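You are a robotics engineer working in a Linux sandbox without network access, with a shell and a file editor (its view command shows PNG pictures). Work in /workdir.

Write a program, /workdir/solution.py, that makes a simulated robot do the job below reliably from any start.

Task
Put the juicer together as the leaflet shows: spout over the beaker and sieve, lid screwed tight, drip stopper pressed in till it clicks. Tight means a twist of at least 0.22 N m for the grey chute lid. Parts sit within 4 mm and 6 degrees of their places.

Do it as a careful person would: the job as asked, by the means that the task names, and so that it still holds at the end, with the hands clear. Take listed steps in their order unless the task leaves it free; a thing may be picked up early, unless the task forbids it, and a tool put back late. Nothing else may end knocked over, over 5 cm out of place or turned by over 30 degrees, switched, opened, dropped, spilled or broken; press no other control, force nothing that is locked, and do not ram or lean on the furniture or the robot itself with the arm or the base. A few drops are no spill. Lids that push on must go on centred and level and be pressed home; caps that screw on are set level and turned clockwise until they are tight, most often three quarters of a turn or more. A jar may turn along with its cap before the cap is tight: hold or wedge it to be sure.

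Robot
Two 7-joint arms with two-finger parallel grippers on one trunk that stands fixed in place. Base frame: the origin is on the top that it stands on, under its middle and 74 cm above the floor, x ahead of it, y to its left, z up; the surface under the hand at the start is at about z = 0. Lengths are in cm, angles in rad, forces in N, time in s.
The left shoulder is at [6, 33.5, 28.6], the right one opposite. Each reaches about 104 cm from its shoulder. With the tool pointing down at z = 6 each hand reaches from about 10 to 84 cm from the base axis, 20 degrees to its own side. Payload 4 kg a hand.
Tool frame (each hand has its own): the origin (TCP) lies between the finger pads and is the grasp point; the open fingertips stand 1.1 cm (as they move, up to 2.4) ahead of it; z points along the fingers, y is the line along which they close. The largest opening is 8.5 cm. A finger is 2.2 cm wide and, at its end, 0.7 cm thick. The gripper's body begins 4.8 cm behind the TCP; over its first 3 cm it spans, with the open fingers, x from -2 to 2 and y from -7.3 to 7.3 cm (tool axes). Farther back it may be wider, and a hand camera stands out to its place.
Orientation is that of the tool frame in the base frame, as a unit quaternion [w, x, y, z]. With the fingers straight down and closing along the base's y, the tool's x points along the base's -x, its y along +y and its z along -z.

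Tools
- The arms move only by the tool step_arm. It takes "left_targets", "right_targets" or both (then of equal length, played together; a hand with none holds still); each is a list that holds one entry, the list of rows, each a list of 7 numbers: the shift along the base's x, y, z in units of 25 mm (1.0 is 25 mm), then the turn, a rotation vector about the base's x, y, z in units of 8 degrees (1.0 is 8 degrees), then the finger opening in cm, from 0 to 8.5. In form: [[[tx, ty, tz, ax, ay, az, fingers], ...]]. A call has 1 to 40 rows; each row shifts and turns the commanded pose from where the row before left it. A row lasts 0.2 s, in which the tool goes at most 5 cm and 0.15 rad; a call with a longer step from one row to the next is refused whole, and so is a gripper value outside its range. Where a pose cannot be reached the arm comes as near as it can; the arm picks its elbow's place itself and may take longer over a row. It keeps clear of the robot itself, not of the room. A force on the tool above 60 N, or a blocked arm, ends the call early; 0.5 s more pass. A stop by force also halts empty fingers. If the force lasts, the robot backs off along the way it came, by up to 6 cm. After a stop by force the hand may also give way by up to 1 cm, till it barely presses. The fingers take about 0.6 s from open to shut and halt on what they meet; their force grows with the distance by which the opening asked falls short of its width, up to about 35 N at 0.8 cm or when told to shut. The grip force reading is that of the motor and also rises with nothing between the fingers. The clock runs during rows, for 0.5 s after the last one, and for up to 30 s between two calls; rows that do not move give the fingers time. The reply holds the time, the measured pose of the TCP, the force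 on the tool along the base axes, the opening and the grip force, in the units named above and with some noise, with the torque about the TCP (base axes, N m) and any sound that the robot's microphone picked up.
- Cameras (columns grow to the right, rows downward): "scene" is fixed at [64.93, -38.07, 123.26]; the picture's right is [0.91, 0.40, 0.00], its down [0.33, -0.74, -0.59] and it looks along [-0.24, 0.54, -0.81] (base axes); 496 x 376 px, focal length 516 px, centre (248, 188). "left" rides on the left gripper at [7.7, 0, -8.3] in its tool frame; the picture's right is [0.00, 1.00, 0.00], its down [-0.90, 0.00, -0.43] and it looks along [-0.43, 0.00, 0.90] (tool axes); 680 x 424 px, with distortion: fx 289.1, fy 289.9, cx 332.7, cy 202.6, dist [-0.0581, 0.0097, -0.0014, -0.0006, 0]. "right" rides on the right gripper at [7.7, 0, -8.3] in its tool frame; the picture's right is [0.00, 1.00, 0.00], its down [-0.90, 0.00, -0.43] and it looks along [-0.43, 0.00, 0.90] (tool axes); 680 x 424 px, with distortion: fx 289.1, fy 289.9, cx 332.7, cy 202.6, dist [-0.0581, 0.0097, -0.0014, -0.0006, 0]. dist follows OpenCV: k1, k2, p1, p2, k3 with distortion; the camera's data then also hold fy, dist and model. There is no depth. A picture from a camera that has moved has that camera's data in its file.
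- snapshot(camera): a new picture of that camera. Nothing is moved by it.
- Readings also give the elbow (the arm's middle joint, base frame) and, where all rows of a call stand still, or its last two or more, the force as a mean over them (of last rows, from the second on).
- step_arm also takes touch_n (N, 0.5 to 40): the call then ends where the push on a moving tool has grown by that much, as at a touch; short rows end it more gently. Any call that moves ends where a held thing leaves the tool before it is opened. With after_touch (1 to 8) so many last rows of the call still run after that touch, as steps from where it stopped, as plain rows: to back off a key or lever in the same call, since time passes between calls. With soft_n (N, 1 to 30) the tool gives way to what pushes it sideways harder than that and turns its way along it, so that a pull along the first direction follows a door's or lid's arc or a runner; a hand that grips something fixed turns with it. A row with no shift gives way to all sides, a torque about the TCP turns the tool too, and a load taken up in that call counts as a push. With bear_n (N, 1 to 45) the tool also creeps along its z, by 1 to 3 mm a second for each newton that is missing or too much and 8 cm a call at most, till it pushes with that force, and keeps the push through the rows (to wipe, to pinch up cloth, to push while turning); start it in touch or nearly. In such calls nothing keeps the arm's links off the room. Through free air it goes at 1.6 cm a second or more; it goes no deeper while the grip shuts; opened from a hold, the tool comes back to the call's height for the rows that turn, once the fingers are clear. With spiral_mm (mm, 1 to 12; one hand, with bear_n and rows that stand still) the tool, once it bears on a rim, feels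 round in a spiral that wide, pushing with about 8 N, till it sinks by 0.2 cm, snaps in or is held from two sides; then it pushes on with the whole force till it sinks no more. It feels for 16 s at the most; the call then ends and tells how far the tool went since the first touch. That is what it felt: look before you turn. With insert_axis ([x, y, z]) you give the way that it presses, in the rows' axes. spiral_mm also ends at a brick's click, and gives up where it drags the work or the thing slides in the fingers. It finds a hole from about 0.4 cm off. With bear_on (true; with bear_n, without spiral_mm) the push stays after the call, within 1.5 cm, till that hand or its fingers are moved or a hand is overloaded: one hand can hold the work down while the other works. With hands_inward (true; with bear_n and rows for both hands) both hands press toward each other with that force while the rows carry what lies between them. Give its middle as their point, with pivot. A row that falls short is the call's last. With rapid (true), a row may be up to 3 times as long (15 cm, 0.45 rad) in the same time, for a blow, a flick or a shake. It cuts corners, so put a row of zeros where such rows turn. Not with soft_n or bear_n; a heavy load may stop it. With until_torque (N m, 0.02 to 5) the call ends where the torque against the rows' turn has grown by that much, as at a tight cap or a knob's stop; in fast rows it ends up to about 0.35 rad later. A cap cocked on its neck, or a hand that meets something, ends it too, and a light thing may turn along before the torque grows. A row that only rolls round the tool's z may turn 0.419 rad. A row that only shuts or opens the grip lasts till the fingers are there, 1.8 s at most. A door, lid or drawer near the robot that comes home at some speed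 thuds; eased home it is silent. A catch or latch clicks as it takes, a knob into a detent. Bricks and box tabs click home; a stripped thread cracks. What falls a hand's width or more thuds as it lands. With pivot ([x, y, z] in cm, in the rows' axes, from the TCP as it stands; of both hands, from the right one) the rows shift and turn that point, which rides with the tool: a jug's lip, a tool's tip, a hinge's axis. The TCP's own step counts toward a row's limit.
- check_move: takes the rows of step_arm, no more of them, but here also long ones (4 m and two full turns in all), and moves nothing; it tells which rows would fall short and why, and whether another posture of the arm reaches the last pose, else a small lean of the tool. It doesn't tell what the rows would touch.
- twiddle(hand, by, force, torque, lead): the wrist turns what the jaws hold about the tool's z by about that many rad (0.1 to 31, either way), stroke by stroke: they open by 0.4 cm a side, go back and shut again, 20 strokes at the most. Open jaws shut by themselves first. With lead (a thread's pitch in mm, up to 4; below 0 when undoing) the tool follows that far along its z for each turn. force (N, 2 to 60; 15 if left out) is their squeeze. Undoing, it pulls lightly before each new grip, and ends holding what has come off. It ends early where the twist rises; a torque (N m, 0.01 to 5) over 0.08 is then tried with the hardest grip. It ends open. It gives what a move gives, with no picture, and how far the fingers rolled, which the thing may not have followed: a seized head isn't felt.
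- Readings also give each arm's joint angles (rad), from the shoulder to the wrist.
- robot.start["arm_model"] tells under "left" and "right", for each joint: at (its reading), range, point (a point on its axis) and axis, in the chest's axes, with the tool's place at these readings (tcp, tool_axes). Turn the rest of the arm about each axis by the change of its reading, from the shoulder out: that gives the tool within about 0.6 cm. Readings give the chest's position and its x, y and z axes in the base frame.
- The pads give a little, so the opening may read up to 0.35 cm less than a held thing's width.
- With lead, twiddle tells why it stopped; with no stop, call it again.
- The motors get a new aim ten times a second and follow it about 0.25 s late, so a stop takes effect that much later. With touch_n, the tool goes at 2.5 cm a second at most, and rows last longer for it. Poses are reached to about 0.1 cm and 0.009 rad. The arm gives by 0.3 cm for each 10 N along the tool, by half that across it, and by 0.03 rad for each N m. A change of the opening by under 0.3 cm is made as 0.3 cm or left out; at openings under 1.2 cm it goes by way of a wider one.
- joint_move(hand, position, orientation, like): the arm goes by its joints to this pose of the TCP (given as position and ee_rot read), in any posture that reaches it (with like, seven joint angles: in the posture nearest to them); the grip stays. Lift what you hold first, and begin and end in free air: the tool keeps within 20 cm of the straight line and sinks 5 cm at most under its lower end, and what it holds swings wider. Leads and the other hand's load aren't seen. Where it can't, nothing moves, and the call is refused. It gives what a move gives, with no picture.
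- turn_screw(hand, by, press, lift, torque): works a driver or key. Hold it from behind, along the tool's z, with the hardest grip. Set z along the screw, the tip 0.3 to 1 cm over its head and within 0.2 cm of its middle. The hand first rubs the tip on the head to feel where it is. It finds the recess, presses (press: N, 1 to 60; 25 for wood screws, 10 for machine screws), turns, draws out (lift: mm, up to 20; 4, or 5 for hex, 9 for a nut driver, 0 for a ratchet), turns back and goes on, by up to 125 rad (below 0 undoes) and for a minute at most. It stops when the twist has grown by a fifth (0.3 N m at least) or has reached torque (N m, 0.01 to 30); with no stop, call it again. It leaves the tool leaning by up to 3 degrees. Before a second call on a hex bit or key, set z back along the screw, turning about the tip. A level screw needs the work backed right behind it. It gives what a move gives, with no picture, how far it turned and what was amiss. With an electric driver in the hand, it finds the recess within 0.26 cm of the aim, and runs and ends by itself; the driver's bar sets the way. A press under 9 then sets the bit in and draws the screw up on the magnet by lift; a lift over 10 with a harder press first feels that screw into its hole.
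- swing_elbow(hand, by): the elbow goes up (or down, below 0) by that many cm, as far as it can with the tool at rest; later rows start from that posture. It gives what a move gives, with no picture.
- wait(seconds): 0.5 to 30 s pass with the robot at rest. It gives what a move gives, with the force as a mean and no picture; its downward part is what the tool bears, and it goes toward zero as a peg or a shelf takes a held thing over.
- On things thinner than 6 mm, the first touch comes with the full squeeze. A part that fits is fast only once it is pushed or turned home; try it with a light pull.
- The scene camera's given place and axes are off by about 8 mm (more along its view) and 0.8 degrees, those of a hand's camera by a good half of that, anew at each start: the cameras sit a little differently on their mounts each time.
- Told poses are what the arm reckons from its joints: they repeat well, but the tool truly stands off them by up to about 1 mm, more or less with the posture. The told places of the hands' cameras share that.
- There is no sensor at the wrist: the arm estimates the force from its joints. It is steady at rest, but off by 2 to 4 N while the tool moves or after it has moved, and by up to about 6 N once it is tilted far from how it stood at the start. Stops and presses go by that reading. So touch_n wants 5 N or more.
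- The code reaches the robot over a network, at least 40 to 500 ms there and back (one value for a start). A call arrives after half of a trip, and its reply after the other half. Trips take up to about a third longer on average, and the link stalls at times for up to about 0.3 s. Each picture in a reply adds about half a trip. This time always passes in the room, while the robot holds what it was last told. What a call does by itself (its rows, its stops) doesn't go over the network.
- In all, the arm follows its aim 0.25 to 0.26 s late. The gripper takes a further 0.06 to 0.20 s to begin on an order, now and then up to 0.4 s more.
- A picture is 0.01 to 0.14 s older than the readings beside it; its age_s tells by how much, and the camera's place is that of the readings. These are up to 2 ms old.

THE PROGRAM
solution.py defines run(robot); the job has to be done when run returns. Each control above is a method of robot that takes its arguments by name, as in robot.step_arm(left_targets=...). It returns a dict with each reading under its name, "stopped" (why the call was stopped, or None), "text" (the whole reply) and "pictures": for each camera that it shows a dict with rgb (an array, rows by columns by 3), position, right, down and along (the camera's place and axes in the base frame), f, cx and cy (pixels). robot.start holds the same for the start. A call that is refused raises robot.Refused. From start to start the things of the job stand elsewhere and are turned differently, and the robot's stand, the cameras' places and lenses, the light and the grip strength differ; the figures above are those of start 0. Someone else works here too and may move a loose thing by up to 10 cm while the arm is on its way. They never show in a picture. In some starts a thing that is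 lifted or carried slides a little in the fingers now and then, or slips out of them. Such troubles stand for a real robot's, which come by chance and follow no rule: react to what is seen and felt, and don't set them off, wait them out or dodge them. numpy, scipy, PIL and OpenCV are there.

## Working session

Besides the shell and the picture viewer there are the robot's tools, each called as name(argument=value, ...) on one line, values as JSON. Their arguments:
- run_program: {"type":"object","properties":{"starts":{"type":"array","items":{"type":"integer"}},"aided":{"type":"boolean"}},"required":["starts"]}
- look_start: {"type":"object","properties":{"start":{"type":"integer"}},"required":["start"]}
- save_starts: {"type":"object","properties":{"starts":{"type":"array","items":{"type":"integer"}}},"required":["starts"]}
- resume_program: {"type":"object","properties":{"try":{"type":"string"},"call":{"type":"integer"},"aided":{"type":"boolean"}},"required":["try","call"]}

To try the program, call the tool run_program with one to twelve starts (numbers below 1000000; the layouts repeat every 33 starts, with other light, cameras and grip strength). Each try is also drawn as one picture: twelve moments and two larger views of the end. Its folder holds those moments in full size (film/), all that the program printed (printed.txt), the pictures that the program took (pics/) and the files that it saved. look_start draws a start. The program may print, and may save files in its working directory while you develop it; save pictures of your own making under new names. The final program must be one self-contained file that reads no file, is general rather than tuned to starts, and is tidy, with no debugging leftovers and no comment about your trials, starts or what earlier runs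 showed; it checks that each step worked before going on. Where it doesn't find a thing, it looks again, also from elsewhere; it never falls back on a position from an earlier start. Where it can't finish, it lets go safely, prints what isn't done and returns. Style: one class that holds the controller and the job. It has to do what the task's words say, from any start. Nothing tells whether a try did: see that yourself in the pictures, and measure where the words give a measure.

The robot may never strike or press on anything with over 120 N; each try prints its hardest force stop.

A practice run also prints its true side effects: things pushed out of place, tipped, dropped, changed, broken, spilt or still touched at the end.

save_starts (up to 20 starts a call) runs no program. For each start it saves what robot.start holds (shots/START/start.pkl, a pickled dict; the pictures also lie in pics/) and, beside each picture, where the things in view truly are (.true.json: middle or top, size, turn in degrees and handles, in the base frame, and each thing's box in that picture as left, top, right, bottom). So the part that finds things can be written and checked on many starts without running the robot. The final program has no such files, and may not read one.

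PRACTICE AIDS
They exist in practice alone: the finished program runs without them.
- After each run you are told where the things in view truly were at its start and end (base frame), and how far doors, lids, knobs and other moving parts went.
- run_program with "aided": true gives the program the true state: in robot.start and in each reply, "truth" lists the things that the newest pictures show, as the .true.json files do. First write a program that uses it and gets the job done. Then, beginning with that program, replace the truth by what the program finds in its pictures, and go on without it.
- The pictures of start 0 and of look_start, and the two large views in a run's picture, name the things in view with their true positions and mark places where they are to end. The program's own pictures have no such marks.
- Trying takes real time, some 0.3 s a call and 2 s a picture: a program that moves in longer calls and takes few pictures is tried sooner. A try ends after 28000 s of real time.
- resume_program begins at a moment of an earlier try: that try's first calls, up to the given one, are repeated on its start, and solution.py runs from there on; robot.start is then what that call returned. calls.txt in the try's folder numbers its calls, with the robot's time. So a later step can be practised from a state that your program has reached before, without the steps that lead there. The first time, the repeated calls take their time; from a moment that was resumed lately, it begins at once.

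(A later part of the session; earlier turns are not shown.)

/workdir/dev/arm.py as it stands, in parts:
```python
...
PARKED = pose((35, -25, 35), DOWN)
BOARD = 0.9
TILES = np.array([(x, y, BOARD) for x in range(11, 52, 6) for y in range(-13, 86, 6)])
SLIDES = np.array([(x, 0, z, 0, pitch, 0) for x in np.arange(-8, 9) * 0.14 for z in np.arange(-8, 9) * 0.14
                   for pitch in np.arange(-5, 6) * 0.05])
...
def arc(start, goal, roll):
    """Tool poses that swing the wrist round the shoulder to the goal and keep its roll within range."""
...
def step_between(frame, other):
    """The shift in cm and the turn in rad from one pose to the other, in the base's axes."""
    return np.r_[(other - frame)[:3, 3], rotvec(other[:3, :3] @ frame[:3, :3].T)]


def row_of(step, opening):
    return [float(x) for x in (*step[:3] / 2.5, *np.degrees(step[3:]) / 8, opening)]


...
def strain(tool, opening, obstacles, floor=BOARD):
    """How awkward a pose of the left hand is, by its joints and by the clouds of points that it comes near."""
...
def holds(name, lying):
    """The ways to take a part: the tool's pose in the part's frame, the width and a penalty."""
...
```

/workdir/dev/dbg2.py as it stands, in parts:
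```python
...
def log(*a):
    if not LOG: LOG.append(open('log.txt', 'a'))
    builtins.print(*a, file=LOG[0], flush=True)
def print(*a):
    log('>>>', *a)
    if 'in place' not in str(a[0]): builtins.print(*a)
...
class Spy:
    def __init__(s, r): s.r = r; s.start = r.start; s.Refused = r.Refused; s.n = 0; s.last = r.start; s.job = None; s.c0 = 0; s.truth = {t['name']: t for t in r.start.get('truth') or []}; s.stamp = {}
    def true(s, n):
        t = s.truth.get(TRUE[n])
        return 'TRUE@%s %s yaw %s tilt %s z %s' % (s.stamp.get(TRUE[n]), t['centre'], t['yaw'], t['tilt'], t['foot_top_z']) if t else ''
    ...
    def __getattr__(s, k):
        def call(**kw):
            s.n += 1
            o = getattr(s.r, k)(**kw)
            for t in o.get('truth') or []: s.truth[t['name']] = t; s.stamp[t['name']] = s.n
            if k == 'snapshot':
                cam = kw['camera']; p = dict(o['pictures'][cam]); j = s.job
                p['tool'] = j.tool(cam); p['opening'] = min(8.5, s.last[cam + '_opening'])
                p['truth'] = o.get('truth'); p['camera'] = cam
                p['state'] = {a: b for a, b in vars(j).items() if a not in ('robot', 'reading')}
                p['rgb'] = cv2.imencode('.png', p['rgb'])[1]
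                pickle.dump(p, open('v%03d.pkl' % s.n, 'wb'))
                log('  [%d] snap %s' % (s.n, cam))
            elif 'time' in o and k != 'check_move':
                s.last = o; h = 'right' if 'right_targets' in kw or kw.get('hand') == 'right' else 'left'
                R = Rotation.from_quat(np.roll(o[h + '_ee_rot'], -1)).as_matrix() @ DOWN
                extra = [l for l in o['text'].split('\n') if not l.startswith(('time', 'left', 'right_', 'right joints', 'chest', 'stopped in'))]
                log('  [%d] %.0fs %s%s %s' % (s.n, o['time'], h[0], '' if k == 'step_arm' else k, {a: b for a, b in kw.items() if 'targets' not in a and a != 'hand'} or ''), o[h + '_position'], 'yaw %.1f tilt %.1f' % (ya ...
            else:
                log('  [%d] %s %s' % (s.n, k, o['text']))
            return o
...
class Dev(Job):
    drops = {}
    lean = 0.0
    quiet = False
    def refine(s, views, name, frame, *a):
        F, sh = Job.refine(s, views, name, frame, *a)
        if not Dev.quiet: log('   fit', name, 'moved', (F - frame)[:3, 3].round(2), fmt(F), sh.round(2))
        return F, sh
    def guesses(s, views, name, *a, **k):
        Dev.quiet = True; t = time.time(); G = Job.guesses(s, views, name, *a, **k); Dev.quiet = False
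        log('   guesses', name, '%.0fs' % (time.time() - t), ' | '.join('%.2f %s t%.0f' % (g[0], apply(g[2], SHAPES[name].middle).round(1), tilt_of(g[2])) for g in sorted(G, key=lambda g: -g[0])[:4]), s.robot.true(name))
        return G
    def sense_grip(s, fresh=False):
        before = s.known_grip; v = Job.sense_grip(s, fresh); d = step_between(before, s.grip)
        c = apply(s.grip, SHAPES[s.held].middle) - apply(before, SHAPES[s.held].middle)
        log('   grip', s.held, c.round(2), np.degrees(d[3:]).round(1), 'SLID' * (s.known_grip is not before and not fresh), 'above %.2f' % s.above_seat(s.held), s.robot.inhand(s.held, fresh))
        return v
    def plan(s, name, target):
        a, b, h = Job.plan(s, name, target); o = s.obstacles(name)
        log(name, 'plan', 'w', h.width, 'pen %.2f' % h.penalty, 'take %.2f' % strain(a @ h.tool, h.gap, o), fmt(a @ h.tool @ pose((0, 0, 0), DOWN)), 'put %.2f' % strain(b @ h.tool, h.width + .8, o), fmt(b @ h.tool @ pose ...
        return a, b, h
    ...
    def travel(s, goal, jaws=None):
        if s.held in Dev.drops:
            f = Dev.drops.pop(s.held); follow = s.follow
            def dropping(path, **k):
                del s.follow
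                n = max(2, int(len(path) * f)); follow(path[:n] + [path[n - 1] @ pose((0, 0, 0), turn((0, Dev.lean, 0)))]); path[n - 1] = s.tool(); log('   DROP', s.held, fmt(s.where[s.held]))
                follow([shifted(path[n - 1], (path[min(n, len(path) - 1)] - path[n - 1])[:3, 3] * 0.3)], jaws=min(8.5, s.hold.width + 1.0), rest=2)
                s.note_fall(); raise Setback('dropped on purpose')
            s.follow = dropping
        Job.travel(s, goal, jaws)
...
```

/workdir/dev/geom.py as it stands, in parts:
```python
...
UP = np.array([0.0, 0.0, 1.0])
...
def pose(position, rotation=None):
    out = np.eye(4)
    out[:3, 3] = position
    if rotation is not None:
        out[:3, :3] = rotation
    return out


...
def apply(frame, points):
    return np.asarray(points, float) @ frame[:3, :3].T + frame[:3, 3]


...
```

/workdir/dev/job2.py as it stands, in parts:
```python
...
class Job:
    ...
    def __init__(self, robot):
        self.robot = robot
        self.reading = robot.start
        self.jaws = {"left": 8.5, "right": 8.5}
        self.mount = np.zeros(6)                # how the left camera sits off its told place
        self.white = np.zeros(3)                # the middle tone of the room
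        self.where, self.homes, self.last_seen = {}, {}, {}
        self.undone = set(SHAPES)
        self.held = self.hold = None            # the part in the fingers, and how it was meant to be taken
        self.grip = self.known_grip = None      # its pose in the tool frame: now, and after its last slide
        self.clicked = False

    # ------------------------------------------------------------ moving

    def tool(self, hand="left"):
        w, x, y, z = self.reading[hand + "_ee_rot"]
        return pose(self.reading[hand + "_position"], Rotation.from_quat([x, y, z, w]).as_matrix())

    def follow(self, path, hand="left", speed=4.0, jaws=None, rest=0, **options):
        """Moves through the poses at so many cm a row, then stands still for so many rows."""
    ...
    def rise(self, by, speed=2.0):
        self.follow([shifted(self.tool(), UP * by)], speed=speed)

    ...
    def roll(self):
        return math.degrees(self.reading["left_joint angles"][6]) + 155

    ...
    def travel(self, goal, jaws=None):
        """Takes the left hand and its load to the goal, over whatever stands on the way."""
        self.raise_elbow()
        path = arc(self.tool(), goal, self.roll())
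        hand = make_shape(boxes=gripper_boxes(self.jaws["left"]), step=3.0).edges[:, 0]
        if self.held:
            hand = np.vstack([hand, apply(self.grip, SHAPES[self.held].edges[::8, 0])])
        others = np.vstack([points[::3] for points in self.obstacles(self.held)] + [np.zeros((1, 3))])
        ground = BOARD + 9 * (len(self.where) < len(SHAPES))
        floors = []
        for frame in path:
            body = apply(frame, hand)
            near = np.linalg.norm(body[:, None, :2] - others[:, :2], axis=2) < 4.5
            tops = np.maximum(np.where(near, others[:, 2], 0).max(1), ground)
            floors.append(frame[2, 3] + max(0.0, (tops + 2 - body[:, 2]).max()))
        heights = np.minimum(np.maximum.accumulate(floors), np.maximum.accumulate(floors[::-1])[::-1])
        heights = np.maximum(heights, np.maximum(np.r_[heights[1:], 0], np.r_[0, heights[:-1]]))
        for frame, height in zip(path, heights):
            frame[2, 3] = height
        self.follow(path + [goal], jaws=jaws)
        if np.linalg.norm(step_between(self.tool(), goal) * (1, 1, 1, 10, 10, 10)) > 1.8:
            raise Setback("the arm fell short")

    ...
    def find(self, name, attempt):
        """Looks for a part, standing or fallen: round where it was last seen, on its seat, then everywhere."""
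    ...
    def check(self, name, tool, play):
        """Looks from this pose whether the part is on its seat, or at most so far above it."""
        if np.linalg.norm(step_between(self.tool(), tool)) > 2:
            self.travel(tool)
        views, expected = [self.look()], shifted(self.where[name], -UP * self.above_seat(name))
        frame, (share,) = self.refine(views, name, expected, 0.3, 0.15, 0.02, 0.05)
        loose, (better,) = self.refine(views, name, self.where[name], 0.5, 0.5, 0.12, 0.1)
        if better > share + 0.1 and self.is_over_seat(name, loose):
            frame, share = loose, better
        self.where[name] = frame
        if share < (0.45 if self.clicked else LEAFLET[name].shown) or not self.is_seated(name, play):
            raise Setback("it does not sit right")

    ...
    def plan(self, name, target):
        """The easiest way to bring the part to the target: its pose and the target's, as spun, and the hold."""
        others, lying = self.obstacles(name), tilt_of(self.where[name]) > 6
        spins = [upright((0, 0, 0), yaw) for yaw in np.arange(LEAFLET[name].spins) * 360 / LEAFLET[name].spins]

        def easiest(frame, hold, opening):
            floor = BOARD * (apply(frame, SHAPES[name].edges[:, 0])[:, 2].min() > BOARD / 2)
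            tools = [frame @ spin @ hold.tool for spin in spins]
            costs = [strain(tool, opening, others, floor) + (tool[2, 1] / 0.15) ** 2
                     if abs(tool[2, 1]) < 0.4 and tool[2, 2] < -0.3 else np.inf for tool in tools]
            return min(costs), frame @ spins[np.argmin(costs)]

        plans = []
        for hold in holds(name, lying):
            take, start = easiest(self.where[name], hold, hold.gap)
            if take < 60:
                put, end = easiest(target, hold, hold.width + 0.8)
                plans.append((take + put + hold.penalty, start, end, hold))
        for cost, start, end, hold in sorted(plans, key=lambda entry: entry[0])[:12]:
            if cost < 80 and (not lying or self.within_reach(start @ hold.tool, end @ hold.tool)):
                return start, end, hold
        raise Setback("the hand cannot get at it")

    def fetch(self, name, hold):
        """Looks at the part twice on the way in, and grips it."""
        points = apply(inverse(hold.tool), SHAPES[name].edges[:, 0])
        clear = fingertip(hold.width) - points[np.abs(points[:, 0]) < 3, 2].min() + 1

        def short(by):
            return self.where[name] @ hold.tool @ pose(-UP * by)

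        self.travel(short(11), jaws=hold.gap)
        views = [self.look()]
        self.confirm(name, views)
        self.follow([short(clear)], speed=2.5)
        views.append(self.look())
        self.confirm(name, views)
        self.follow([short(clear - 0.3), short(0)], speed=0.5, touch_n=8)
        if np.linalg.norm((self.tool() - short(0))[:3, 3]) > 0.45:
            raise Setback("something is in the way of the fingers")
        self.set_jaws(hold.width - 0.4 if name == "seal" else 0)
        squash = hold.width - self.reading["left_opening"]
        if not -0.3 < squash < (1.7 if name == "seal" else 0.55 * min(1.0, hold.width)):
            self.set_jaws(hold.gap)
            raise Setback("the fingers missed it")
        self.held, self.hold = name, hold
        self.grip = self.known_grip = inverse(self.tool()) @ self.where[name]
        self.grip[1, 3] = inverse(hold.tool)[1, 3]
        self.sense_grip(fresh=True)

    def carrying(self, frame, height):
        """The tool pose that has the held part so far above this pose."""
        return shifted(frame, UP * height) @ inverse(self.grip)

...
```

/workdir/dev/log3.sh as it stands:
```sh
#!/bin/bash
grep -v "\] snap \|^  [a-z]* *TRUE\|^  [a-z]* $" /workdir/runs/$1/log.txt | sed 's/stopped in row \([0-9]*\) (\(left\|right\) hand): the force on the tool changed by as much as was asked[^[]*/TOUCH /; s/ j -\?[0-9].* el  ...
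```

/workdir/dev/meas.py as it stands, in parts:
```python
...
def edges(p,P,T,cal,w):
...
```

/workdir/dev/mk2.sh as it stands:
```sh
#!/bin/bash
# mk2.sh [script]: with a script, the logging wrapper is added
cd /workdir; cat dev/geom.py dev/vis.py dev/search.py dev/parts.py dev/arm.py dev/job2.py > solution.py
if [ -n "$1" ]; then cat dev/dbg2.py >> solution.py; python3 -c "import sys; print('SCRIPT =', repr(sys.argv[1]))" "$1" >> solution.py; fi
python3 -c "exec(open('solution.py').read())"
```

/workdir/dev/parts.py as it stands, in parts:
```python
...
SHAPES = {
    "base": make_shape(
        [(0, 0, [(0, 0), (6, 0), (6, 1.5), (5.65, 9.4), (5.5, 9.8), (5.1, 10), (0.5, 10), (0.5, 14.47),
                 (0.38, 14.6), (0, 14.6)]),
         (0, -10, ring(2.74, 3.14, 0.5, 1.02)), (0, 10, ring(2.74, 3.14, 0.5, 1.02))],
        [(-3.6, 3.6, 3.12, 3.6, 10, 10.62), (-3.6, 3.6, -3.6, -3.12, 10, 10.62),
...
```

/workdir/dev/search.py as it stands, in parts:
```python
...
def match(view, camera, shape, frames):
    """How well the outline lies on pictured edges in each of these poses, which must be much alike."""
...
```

View /workdir/runs/042_start136/film.png

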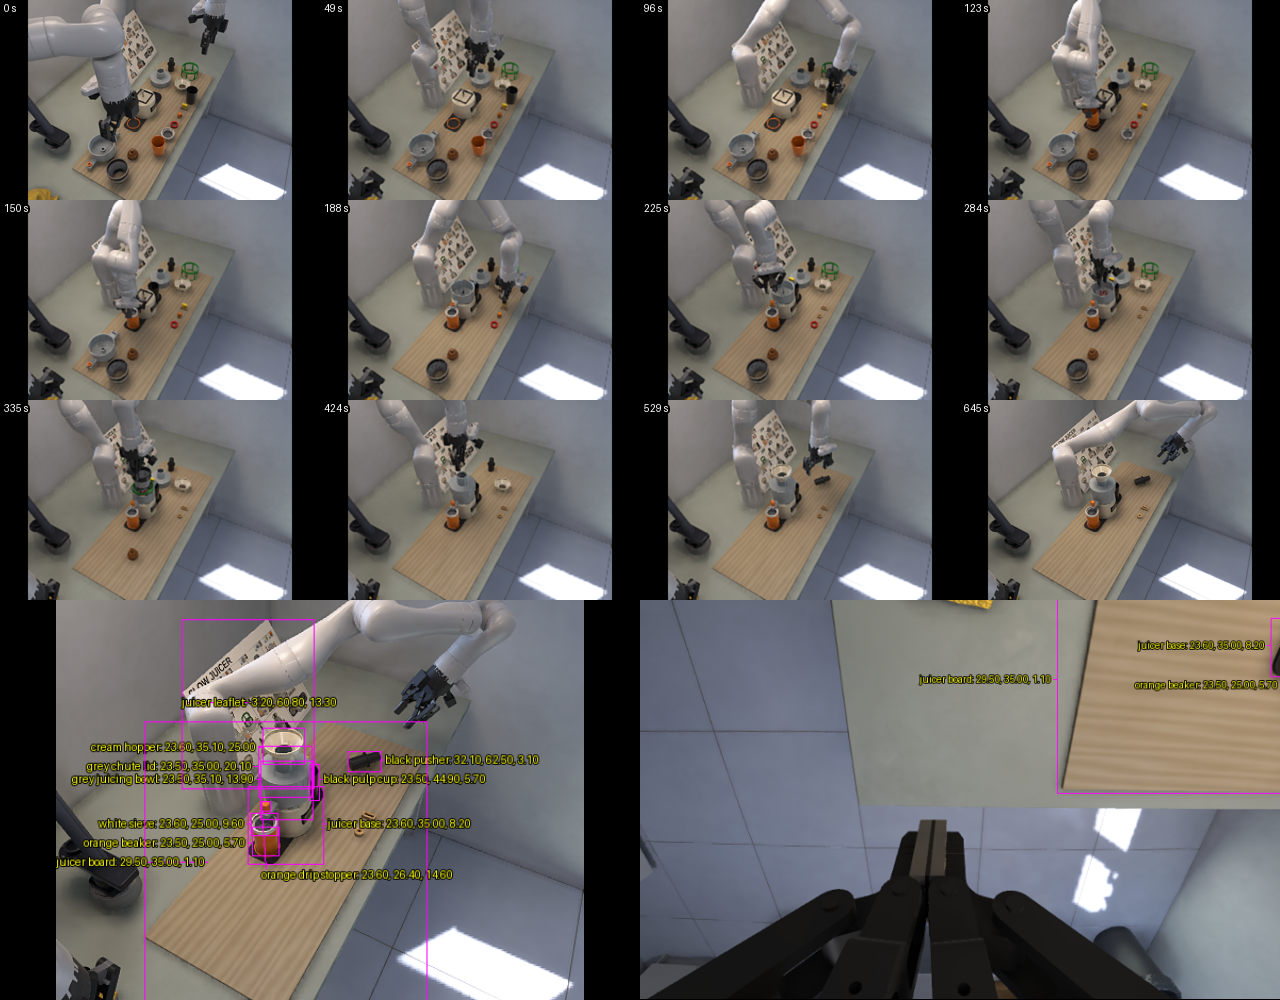

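```bash
cd /workdir/dev; python3 - <<'E'
s=open('job2.py').read()
s=s.replace('''        self.clicked = False

    # ------------------------------------------------------------ moving''','''        self.tried = []                         # tool poses in which a part could not be taken
        self.clicked = False

    # ------------------------------------------------------------ moving''')
old=s[s.index("        def easiest(frame, hold, opening):"):s.index("        for cost, start, end, hold in sorted(plans")]
new='''        def cost_of(tool, opening, floor):
            if abs(tool[2, 1]) > 0.4 or tool[2, 2] > -0.3:
                return np.inf
            failures = sum(apart(tool, other) < 3 for other in self.tried)
            return strain(tool, opening, others, floor) + (tool[2, 1] / 0.15) ** 2 + 6 * failures

        def easiest(frame, hold, opening):
            floor = BOARD * (apply(frame, SHAPES[name].edges[:, 0])[:, 2].min() > BOARD / 2)
            costs = [cost_of(frame @ spin @ hold.tool, opening, floor) for spin in spins]
            return min(costs), frame @ spins[np.argmin(costs)]

        plans = []
        for hold in holds(name, lying):
            take, start = easiest(self.where[name], hold, hold.gap)
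            take += lying * strain(start @ hold.tool @ pose(-UP * STANDOFF), hold.gap, [])
            if take < 60:
                put, end = easiest(target, hold, hold.width + 0.8)
                plans.append((take + put + hold.penalty, start, end, hold))
'''
s=s.replace(old,new)
s=s.replace("self.travel(short(11), jaws=hold.gap)","self.tried.append(short(0))\n        self.travel(short(STANDOFF), jaws=hold.gap)")
s=s.replace("        self.held, self.hold = name, hold\n","        self.held, self.hold, self.tried = name, hold, []\n")
s=s.replace("if np.linalg.norm(step_between(self.tool(), goal) * (1, 1, 1, 10, 10, 10)) > 1.8:","if apart(self.tool(), goal) > 1.8:")
s=s.replace("if np.linalg.norm(step_between(self.tool(), tool)) > 2:","if apart(self.tool(), tool) > 3:")
open('job2.py','w').write(s)
s=open('arm.py').read()
s=s.replace("BOARD = 0.9\n","BOARD = 0.9\nSTANDOFF = 11.0\n")
s=s.replace('''def row_of(''','''def apart(frame, other):
    """How far apart two poses are, a tenth of a radian counting as 1 cm."""
    return np.linalg.norm(step_between(frame, other) * (1, 1, 1, 10, 10, 10))


def row_of(''')
open('arm.py','w').write(s)
s=open('dbg2.py').read()
s=s.replace('''            o = getattr(s.r, k)(**kw)
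''','''            slip = s.slip if k == 'step_arm' else None
            if slip is not None:
                s.slip = None; rows = [list(r) for r in kw['left_targets'][0]]; at = max(0, min(slip, len(rows) - 3)); rows = rows[:at + 3]
                for r in rows[at:]: r[6] = min(8.5, s.job.hold.width + 1.5)
                kw = dict(left_targets=[rows]); log('   DROP', s.job.held, 'row', at)
            o = getattr(s.r, k)(**kw)
            if slip is not None: o = dict(o, stopped='the held thing left the tool')
''')
s=s.replace("s.c0 = 0;","s.c0 = 0; s.slip = None;")
s=s.replace("        if s.held in Dev.drops:","        if s.held in Dev.slips: s.robot.slip = Dev.slips.pop(s.held)\n        if s.held in Dev.drops:")
s=s.replace("    drops = {}\n","    drops = {}\n    slips = {}\n")
open('dbg2.py','w').write(s)
E
grep -n "snap\|>>> pusher: it slipped" ../runs/042_start136/log.txt | grep -A3 slipped | tail -1; printf "pass\n" > /tmp/cases.txt; ./mk2.sh "only(job,'042_start136/v246.pkl','pusher')"
```

```text
408:  [246] snap left
```

resume_program(try="042_start136", call=246, aided=true)

```text
start 136: the program ran to its end; ended at 685 s after 80 calls; force stops 0; side effects: juicer pusher on the floor; picture: runs/043_start136/film.png
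truly, at the start (base frame, cm): orange beaker middle [41.0, 17.5, 5.1], turned 90.0 degrees; black pulp cup middle [41.7, 51.7, 5.1], turned 90.0 degrees; white sieve middle [41.0, 26.5, 2.4], turned 90.0 degrees; grey juicing bowl middle [20.0, 6.6, 3.9], turned 90.0 degrees; red seal middle [41.0, 33.5, 1.6], turned 90.0 degrees; green wiper ring middle [33.0, 70.5, 3.9], turned 90.0 degrees; strainer basket middle [32.5, 0.5, 4.4], turned 90.0 degrees; brown auger middle [32.5, 10.5, 3.8], turned 90.0 degrees; cream hopper middle [33.9, 58.3, 3.0], turned 90.0 degrees; black pusher middle [21.5, 69.5, 5.3], turned 90.0 degrees; yellow pulp gate middle [41.0, 45.3, 2.7], turned 90.0 degrees; grey chute lid middle [20.7, 57.8, 4.9], turned 90.0 degrees; orange drip stopper middle [41.0, 39.5, 2.4], turned 90.0 degrees; juicer base middle [23.5, 35.0, 8.2], turned 90.0 degrees; juicer board middle [29.5, 35.0, 1.1], turned 90.0 degrees
truly, at the end (base frame, cm): orange beaker middle [23.5, 25.0, 5.7], turned 45.0 degrees; black pulp cup middle [23.5, 44.9, 5.7], turned 105.0 degrees; white sieve middle [23.6, 25.0, 9.6], turned -15.0 degrees; grey juicing bowl middle [23.5, 35.1, 13.9], turned 91.0 degrees; cream hopper middle [23.6, 35.1, 25.0], turned 46.0 degrees; black pusher middle [154.6, 88.2, -71.8], turned 47.0 degrees; grey chute lid middle [23.5, 35.0, 20.1], turned 45.0 degrees; orange drip stopper middle [23.6, 26.4, 14.6], turned -4.0 degrees; juicer board middle [29.5, 35.0, 1.1], turned 90.0 degrees; juicer base middle [23.6, 35.0, 8.2], turned 90.0 degrees
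CASE pass
pusher: it slipped out of the fingers
pusher: it slipped out of the fingers
pusher: it is not to be seen
pusher: it is not to be seen
pusher: the arm fell short
pusher: the arm fell short
pusher: the arm fell short
Not done: pusher
```

```bash
cd /workdir/dev; cat > sum.sh <<'E'
#!/bin/bash
# sum.sh RUN [width]: only the lines that tell of trouble and recovery
./log3.sh $1 ${2:-190} | awk '/DROP|slipped/{on=1} /in place/{if(on)print; on=0} on' | grep "DROP\|guesses\|plan\|>>>\|force\|SLID\|RESULT.*False\|fall short"
E
chmod +x sum.sh; ./log3.sh 043_start136 200 | grep "DROP\|guesses\|plan\|>>>\|fit pusher\|grip \|force\|heard\|RESULT\|check_move" | head -36
```

```text
   guesses pusher 5s 0.68 [32.1 62.5  3.1] t84 | 0.34 [29.3 59.3  3.1] t87 | 0.34 [32.2 62.7  2.6] t82 | 0.32 [23.3 42.7  3. ] t84 TRUE@6 [32.1, 62.5, 3.1] yaw 125.0 tilt 84 z [-0.3, 6.5]
  [7] check_move every row is in reach
pusher plan w 2.8 pen 0.39 take 0.01 [34.95 65.71  4.55] tilt 34 yaw -132 put 4.72 [23.15 34.22 28.67] tilt 50 yaw -120
  [8] check_move every row is in reach
pusher plan w 2.8 pen 0.39 take 0.01 [34.29 64.96  4.46] tilt 34 yaw -132 put 3.66 [22.36 69.14  8.76] tilt 50 yaw -30
   fit pusher moved [-0.05 -0.1  -0.11] [29.1  59.14  2.61] tilt 84 yaw 138 [0.77]
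   fit pusher moved [0.01 0.01 0.01] [29.11 59.14  2.62] tilt 84 yaw 138 [0.77 0.79]
   grip pusher [-0.07  0.02 -0.05] [-0.1  0.1 -0.4]  above -17.15 true [0. 0. 0.] tilt 84 err [-0.   -0.11  0.04]
>>> pusher: it slipped out of the fingers
   guesses pusher 3s 0.69 [42.6 64.9  3.1] t84 | 0.38 [43.2 64.6  2.8] t83 | 0.28 [44.1 64.2  2.9] t86 | 0.28 [44.6 66.2  5.1] t0 TRUE@25 [42.6, 64.9, 3.1] yaw 145.0 tilt 84 z [-0.4, 6.7]
  [26] check_move every row is in reach
pusher plan w 2.8 pen 1.87 take 0.00 [44.61 69.02  5.13] tilt 14 yaw -116 put 7.37 [23.65 33.54 28.99] tilt 70 yaw -90
  [27] check_move every row is in reach
pusher plan w 2.8 pen 0.77 take 0.00 [44.32 68.41  4.74] tilt 14 yaw -116 put 5.04 [22.72 69.64  9.37] tilt 70 yaw 0
   fit pusher moved [-0.07 -0.09 -0.21] [40.68 60.85  2.5 ] tilt 84 yaw -116 [0.8]
   fit pusher moved [0.04 0.07 0.18] [40.72 60.93  2.67] tilt 84 yaw -116 [0.76 0.72]
   grip pusher [ 0.01  0.05 -0.03] [-0.  -0.5 -0.2]  above -17.11 true [0. 0. 0.] tilt 85 err [ 0.02 -0.01  0.04]
  [36] 586s l  [48.32, 76.49, 10.07] yaw -90.4 tilt 4.4 F [0.5, -1.7, -2.3] g 0.0 29.8 ['heard: thud'] stopped in row 7 (left hand): the held thing left the tool
>>> pusher: it slipped out of the fingers
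  [37] 588s l  [48.31, 76.49, 10.05] yaw -90.5 tilt 4.4 F [0.5, -1.8, -2.5] g 1.4 0.2 ['heard: thud, thud'] 
   guesses pusher 2s 0.06 [33.6 74.9  2.3] t85 | 0.06 [42.  74.9  2.5] t84 | 0.05 [49.4 74.6  3.2] t81 | 0.05 [33.6 74.8  2.1] t83 TRUE@44 [154.6, 88.2, -71.8] yaw 47.0 tilt 84 z [-75.3, -68.2]
   guesses pusher 9s 0.37 [25.  43.8  3. ] t87 | 0.36 [26.5 42.4  5.2] t178 | 0.34 [24.6 44.5  4.9] t0 | 0.34 [26.5 42.2  5.1] t0 TRUE@50 [154.6, 88.2, -71.8] yaw 47.0 tilt 84 z [-75.3, -68.2]
>>> pusher: it is not to be seen
   guesses pusher 3s 0.07 [49.4 63.2  3.7] t83 | 0.06 [48.7 60.9  2.2] t82 | 0.06 [49.2 68.7  2.8] t83 | 0.05 [49.4 74.5  3.3] t83 TRUE@58 [154.6, 88.2, -71.8] yaw 47.0 tilt 84 z [-75.3, -68.2]
   guesses pusher 10s 0.45 [24.4 45.2  2.9] t83 | 0.42 [24.4 45.5  4.6] t0 | 0.40 [24.5 44.9  2.3] t84 | 0.36 [25.9 41.8  5.1] t0 TRUE@65 [154.6, 88.2, -71.8] yaw 47.0 tilt 84 z [-75.3, -68.2]
>>> pusher: it is not to be seen
>>> pusher: the arm fell short
>>> pusher: the arm fell short
>>> pusher: the arm fell short
>>> Not done: pusher
```

```bash
cd /workdir/dev; ./log3.sh 043_start136 220 | sed -n '7,42p' | grep "^  \[" | cut -c1-200; grep "\] [0-9]*s" ../runs/043_start136/log.txt | tail -14 | cut -c1-190
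```

```text
  [8] check_move every row is in reach
  [9] 544s l  [38.39, 69.62, 13.55] yaw -132.0 tilt 34.3 F [1.4, -2.9, 0.5] g 4.44 0.1  
  [11] 546s l  [35.82, 66.66, 7.98] yaw -131.9 tilt 33.8 F [0.1, -2.7, 1.2] g 4.44 0.0  
  [13] 549s l {'touch_n': 8} [34.26, 64.91, 4.28] yaw -132.0 tilt 34.6 F [0.0, -2.0, 0.3] g 4.44 0.1  
  [14] 550s l  [34.25, 64.93, 4.36] yaw -132.0 tilt 34.5 F [-0.2, -1.9, 0.4] g 2.76 36.4  
  [16] 552s l  [34.22, 64.93, 7.33] yaw -132.0 tilt 34.5 F [0.2, -2.4, -0.7] g 2.76 35.6  
  [17] 554s l  [45.14, 67.6, 10.27] yaw -97.1 tilt 5.7 F [-0.5, -2.6, 0.7] g 0.0 29.3  stopped in row 7 (left hand): the held thing left the tool
  [18] 555s l  [45.16, 67.59, 10.27] yaw -97.1 tilt 5.5 F [-0.9, -2.9, 0.4] g 1.4 0.2  
  [19] 556s l  [45.15, 67.57, 18.34] yaw -97.1 tilt 5.5 F [1.3, -0.9, -2.3] g 1.4 0.1  
  [20] 559s l  [40.32, 67.93, 19.61] yaw -30.7 tilt 0.5 F [0.0, -0.6, 0.7] g 8.52 0.0  
  [22] 563s l  [47.53, 69.71, 19.76] yaw -120.6 tilt 0.3 F [0.7, -1.5, -0.3] g 8.52 0.0  
  [24] 567s l  [49.3, 62.53, 19.63] yaw 149.1 tilt 0.3 F [-0.1, 0.1, -2.1] g 8.52 0.0  
  [26] check_move every row is in reach
  [27] check_move every row is in reach
  [28] 576s l  [45.46, 70.85, 15.4] yaw -115.8 tilt 14.8 F [0.5, -1.2, 0.1] g 4.4 0.1  
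  [30] 578s l  [44.65, 69.1, 7.99] yaw -115.6 tilt 14.1 F [0.5, -2.3, 0.2] g 4.4 0.0  
  [32] 581s l {'touch_n': 8} [44.28, 68.45, 4.74] yaw -115.6 tilt 14.1 F [-0.6, -0.9, -0.8] g 4.4 0.0  
  [33] 583s l  [44.27, 68.46, 4.77] yaw -115.6 tilt 13.9 F [-0.8, -0.8, -0.6] g 2.76 35.2  
  [35] 584s l  [44.28, 68.44, 7.83] yaw -115.6 tilt 13.9 F [0.6, -3.6, -0.3] g 2.76 35.8  
  [36] 586s l  [48.32, 76.49, 10.07] yaw -90.4 tilt 4.4 F [0.5, -1.7, -2.3] g 0.0 29.8 ['heard: thud'] stopped in row 7 (left hand): the held thing left the tool
  [37] 588s l  [48.31, 76.49, 10.05] yaw -90.5 tilt 4.4 F [0.5, -1.8, -2.5] g 1.4 0.2 ['heard: thud, thud'] 
  [38] 589s l  [48.27, 76.51, 18.05] yaw -90.5 tilt 4.4 F [0.1, -1.7, -1.6] g 1.4 0.0  
  [39] 592s l  [43.78, 75.63, 19.72] yaw -26.6 tilt 0.1 F [1.5, -0.9, -1.9] g 8.52 0.1  
  [67] 667s l  [29.14, 4.99, 36.04] yaw 179.8 tilt 16.0 F [0.6, -1.3, -2.5] g 8.52 0.0 j -0.8 -0.2 -1.6 1.7 -0.0 1.3 -0.8 el -9  
  [68] 673s l  [50.9, 59.84, 23.59] yaw -53.8 tilt 3.3 F [0.5, -0.5, -1.0] g 8.52 0.1 j -3.1 -1.1 -1.5 1.3 -1.0 1.7 -0.9 el -22  
  [69] 674s l  [50.91, 59.82, 23.61] yaw -53.8 tilt 3.2 F [0.5, -0.6, -1.0] g 8.52 0.0 j -3.1 -1.1 -1.5 1.3 -1.0 1.7 -0.9 el -22  
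  [70] 674s l  [50.97, 59.76, 24.63] yaw -54.3 tilt 3.2 F [1.2, -0.6, -1.9] g 8.52 0.0 j -3.1 -1.0 -1.5 1.3 -1.0 1.8 -0.9 el -21  
  [71] 676s lswing_elbow {'by': 30} [50.97, 59.76, 24.65] yaw -54.3 tilt 3.2 F [0.9, -0.4, -1.5] g 8.52 0.1 j -3.1 -1.0 -1.6 1.3 -1.0 1.7 -1.0 el -21  
  [72] 677s l  [50.91, 59.84, 24.63] yaw -54.3 tilt 3.2 F [1.1, -0.3, -0.9] g 8.52 0.0 j -3.1 -1.0 -1.6 1.3 -1.0 1.7 -1.0 el -21  
  [73] 678s l  [50.91, 59.83, 24.64] yaw -54.3 tilt 3.2 F [1.0, -0.4, -0.9] g 8.52 0.0 j -3.1 -1.0 -1.6 1.3 -1.0 1.7 -1.0 el -21  
  [74] 679s l  [51.0, 59.64, 26.74] yaw -54.3 tilt 3.8 F [0.3, -0.8, -0.9] g 8.52 0.0 j -3.1 -1.0 -1.4 1.2 -1.0 1.8 -0.9 el -21  
  [75] 680s lswing_elbow {'by': 30} [51.0, 59.65, 26.74] yaw -54.3 tilt 3.7 F [1.7, -0.9, -0.9] g 8.52 0.1 j -3.1 -0.9 -1.6 1.2 -0.9 1.7 -1.0 el -20  
  [76] 681s l  [50.94, 59.72, 26.69] yaw -54.3 tilt 3.8 F [1.0, -0.7, -1.2] g 8.52 0.1 j -3.1 -1.0 -1.6 1.2 -0.9 1.7 -1.0 el -20  
  [77] 682s l  [50.94, 59.72, 26.69] yaw -54.3 tilt 3.8 F [1.0, -0.7, -1.1] g 8.52 0.0 j -3.1 -1.0 -1.6 1.2 -0.9 1.7 -1.0 el -20  
  [78] 683s l  [51.01, 59.55, 27.87] yaw -54.4 tilt 3.8 F [1.8, -0.9, -2.0] g 8.52 0.0 j -3.1 -0.9 -1.6 1.2 -0.9 1.7 -1.0 el -20  
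  [79] 684s l  [51.0, 59.59, 27.91] yaw -54.4 tilt 3.8 F [2.0, -0.9, -2.0] g 8.52 0.0 j -3.1 -0.9 -1.6 1.2 -0.9 1.7 -1.0 el -20  
  [80] 685s l  [51.08, 59.5, 29.02] yaw -54.7 tilt 3.9 F [0.9, -1.8, -2.1] g 8.52 0.0 j -3.1 -0.9 -1.6 1.2 -0.9 1.7 -1.0 el -19  
```

```bash
cd /workdir/runs; python3 - <<'E'
import glob,re
for d in sorted(glob.glob('0[1-4]*_start*')):
    try: L=open(d+'/log.txt').read().split('\n')
    except: continue
    n=0; ev=[]; last={}
    for l in L:
        m=re.match(r'\s+grip (\w+) .*true \[(.*?)\] tilt (\d+)',l)
        if m:
            v=[float(x) for x in m.group(2).split()]
            if not any(v): n+=1; last[m.group(1)]=v; continue
            p=last.get(m.group(1),[0,0,0]); dd=[a-b for a,b in zip(v,p)]; last[m.group(1)]=v
            if sum(x*x for x in dd)**.5>0.3: ev.append('%s(%.1f %.1f %.1f)'%(m.group(1),*dd))
        if 'slipped' in l: ev.append('OUT:'+l.split()[1])
    if n>=5: print(d,n,' '.join(ev))
E
```

```text
019_start111 6 
019_start112 6 
020_start113 6 
020_start114 12 
020_start115 12 
020_start116 12 beaker(-0.1 -0.1 -0.6)
020_start117 12 bowl(0.1 -0.2 0.2)
020_start118 12 
023_start121 8 
023_start122 17 OUT:seal:
023_start123 12 
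023_start124 5 
024_start125 19 seal(0.6 -0.0 0.3) seal(-0.5 0.0 -0.3) basket(0.1 -0.3 0.5)
024_start126 5 
024_start128 6 cup(-0.1 0.1 -0.5) OUT:seal:
026_start131 6 bowl(-0.0 0.0 0.3) OUT:seal: seal(-0.3 -0.0 -0.1)
026_start132 12 bowl(0.1 -0.1 0.5)
026_start133 10 
026_start134 7 
042_start135 13 
042_start136 13 OUT:pusher:
042_start137 14 OUT:seal:
042_start138 13 
042_start139 13 
042_start140 13 
042_start141 13 
042_start142 14 cup(-0.0 -0.1 -0.3) OUT:lid:
```

```bash
cd /workdir/dev; cat >> dbg2.py <<'E'
def stepwise(job, spy, name):
    job.find(name, 0)
    job.where[name], target, hold = job.plan(name, job.homes[name]); job.fetch(name, hold); job.rise(3, speed=1)
    path = arc(job.tool(), job.carrying(target, 3), job.roll())
    for f in path:
        f[2, 3] = max(f[2, 3], 10.3)
        job.follow([f]); job.sense_grip(); log('    lowest %.1f' % apply(job.where[name], SHAPES[name].edges[:, 0])[:, 2].min(), spy.true(name))
E
./mk2.sh "restore(job,'042_start136/v246.pkl'); job.jaws['left']=8.5; stepwise(job,spy,'pusher')"
```

```text
(no output)
```

resume_program(try="042_start136", call=246, aided=true)

```text
start 136: the program ran to its end; ended at 566 s after 33 calls; force stops 0; side effects: juicer pusher is still touched; picture: runs/044_start136/film.png
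truly, at the start (base frame, cm): orange beaker middle [41.0, 17.5, 5.1], turned 90.0 degrees; black pulp cup middle [41.7, 51.7, 5.1], turned 90.0 degrees; white sieve middle [41.0, 26.5, 2.4], turned 90.0 degrees; grey juicing bowl middle [20.0, 6.6, 3.9], turned 90.0 degrees; red seal middle [41.0, 33.5, 1.6], turned 90.0 degrees; green wiper ring middle [33.0, 70.5, 3.9], turned 90.0 degrees; strainer basket middle [32.5, 0.5, 4.4], turned 90.0 degrees; brown auger middle [32.5, 10.5, 3.8], turned 90.0 degrees; cream hopper middle [33.9, 58.3, 3.0], turned 90.0 degrees; black pusher middle [21.5, 69.5, 5.3], turned 90.0 degrees; yellow pulp gate middle [41.0, 45.3, 2.7], turned 90.0 degrees; grey chute lid middle [20.7, 57.8, 4.9], turned 90.0 degrees; orange drip stopper middle [41.0, 39.5, 2.4], turned 90.0 degrees; juicer base middle [23.5, 35.0, 8.2], turned 90.0 degrees; juicer board middle [29.5, 35.0, 1.1], turned 90.0 degrees
truly, at the end (base frame, cm): orange beaker middle [23.5, 25.0, 5.7], turned 45.0 degrees; black pulp cup middle [23.5, 44.9, 5.7], turned 105.0 degrees; white sieve middle [23.6, 25.0, 9.6], turned -15.0 degrees; grey juicing bowl middle [23.5, 35.1, 13.9], turned 91.0 degrees; cream hopper middle [23.6, 35.1, 25.0], turned 46.0 degrees; black pusher middle [21.5, 69.6, 8.3], turned 175.0 degrees; grey chute lid middle [23.5, 35.0, 20.1], turned 45.0 degrees; orange drip stopper middle [23.6, 26.4, 14.6], turned -4.0 degrees; juicer leaflet middle [-3.2, 60.8, 13.3], turned 94.0 degrees; juicer base middle [23.6, 35.0, 8.2], turned 90.0 degrees; juicer board middle [29.5, 35.0, 1.1], turned 90.0 degrees
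```

```bash
cd /workdir/dev; ./log3.sh 044_start136 170 | sed -n '12,50p'
```

```text
  [13] 548s l  [34.31, 64.89, 4.47] yaw -132.0 tilt 34.1 F [1.1, -3.0, -0.8] g 2.76 35.9  
   grip pusher [-0.   -0.   -0.02] [0.1 0.2 0.3]  above -17.18 true [0. 0. 0.] tilt 84 err [-0.04 -0.02  0.01]
  [15] 550s l  [34.29, 64.93, 7.44] yaw -131.9 tilt 34.4 F [0.2, -4.3, -1.3] g 2.76 35.8  
  [16] 551s l  [34.32, 64.89, 10.25] yaw -131.9 tilt 34.5 F [0.3, -1.5, -1.2] g 2.76 35.5  
   grip pusher [ 0.02  0.02 -0.05] [0.  0.  0.1]  above -11.32 true [0. 0. 0.] tilt 85 err [-0.   -0.    0.05]
    lowest 6.7 TRUE@17 [32.1, 62.4, 8.9] yaw 126.0 tilt 85 z [5.5, 12.3]
  [18] 553s l  [40.06, 64.25, 10.39] yaw -119.1 tilt 23.6 F [0.2, -2.6, -1.7] g 2.76 35.9  
   grip pusher [ 0.02  0.01 -0.04] [ 0.1 -0.2  0.5]  above -12.61 true [ 0.01 -0.    0.03] tilt 74 err [-0.01 -0.01  0.07]
    lowest 5.6 TRUE@19 [38.6, 61.6, 8.4] yaw 119.0 tilt 74 z [4.3, 12.5]
  [20] 554s l  [43.94, 65.57, 10.28] yaw -106.4 tilt 13.6 F [-0.3, -2.3, -1.3] g 2.76 36.1  
   grip pusher [ 0.02  0.04 -0.  ] [-0. -0. -0.]  above -13.98 true [-0.03 -0.    0.04] tilt 64 err [0.03 0.01 0.02]
    lowest 4.3 TRUE@21 [43.2, 63.0, 7.8] yaw 119.0 tilt 64 z [3.2, 12.4]
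  [22] 556s l  [45.79, 68.18, 10.31] yaw -94.0 tilt 2.7 F [1.6, -2.1, -1.8] g 2.76 35.7  
   grip pusher [ 0.02 -0.   -0.02] [ 0.1 -0.3  0.4]  above -15.09 true [0.04 0.04 0.  ] tilt 53 err [-0.06 -0.07  0.01]
    lowest 3.4 TRUE@23 [45.7, 66.1, 7.4] yaw 123.0 tilt 53 z [2.4, 12.5]
  [24] 558s l  [44.88, 71.27, 10.38] yaw -80.7 tilt 7.8 F [0.3, -2.1, -2.2] g 2.76 35.5  
   grip pusher [-0.01  0.03  0.  ] [ 0.  -0.3  0.2]  above -15.98 true [-0.05  0.05  0.03] tilt 42 err [-0.03 -0.02  0.01]
    lowest 2.7 TRUE@25 [45.2, 69.7, 7.1] yaw 131.0 tilt 42 z [1.9, 12.4]
  [26] 560s l  [41.41, 73.53, 10.22] yaw -68.4 tilt 18.2 F [-1.0, 0.4, -3.7] g 2.76 35.2  
   grip pusher [-0.04  0.05 -0.  ] [-0.  -0.5 -0.1]  above -16.85 true [-0.07  0.    0.03] tilt 32 err [ 0.04 -0.    0.01]
    lowest 2.1 TRUE@27 [41.8, 72.6, 6.7] yaw 140.0 tilt 32 z [1.4, 12.1]
  [28] 562s l  [36.06, 74.3, 10.34] yaw -55.3 tilt 29.1 F [0.8, 0.0, -3.5] g 2.76 35.4  
   grip pusher [ 0.06  0.03 -0.04] [0.  0.1 0. ]  above -17.18 true [ 0.   -0.01  0.06] tilt 21 err [ 0.04 -0.01  0.08]
    lowest 2.1 TRUE@29 [36.2, 74.1, 6.7] yaw 151.0 tilt 21 z [1.6, 11.9]
  [30] 564s l  [29.34, 72.97, 10.34] yaw -42.9 tilt 39.4 F [1.0, 1.5, -2.1] g 2.76 35.7  
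   grip pusher [ 0.05  0.03 -0.02] [-0.  -0.  -0.2]  above -17.40 true [ 0.05  0.04 -0.01] tilt 11 err [ 0.01 -0.04 -0.03]
    lowest 2.1 TRUE@31 [29.1, 73.3, 6.8] yaw 162.0 tilt 11 z [1.9, 11.6]
  [32] 566s l  [22.41, 69.15, 11.82] yaw -30.0 tilt 49.7 F [0.9, -1.9, -2.3] g 2.76 35.7  
   grip pusher [ 0.05 -0.02 -0.03] [-0.  -0.1 -0.1]  above -15.87 true [-0.04 -0.06  0.05] tilt 1 err [0.03 0.02 0.07]
    lowest 4.0 TRUE@33 [21.5, 69.6, 8.3] yaw 175.0 tilt 1 z [3.9, 12.7]
END 
  seal  
  wiper  
  basket  
  auger  
```

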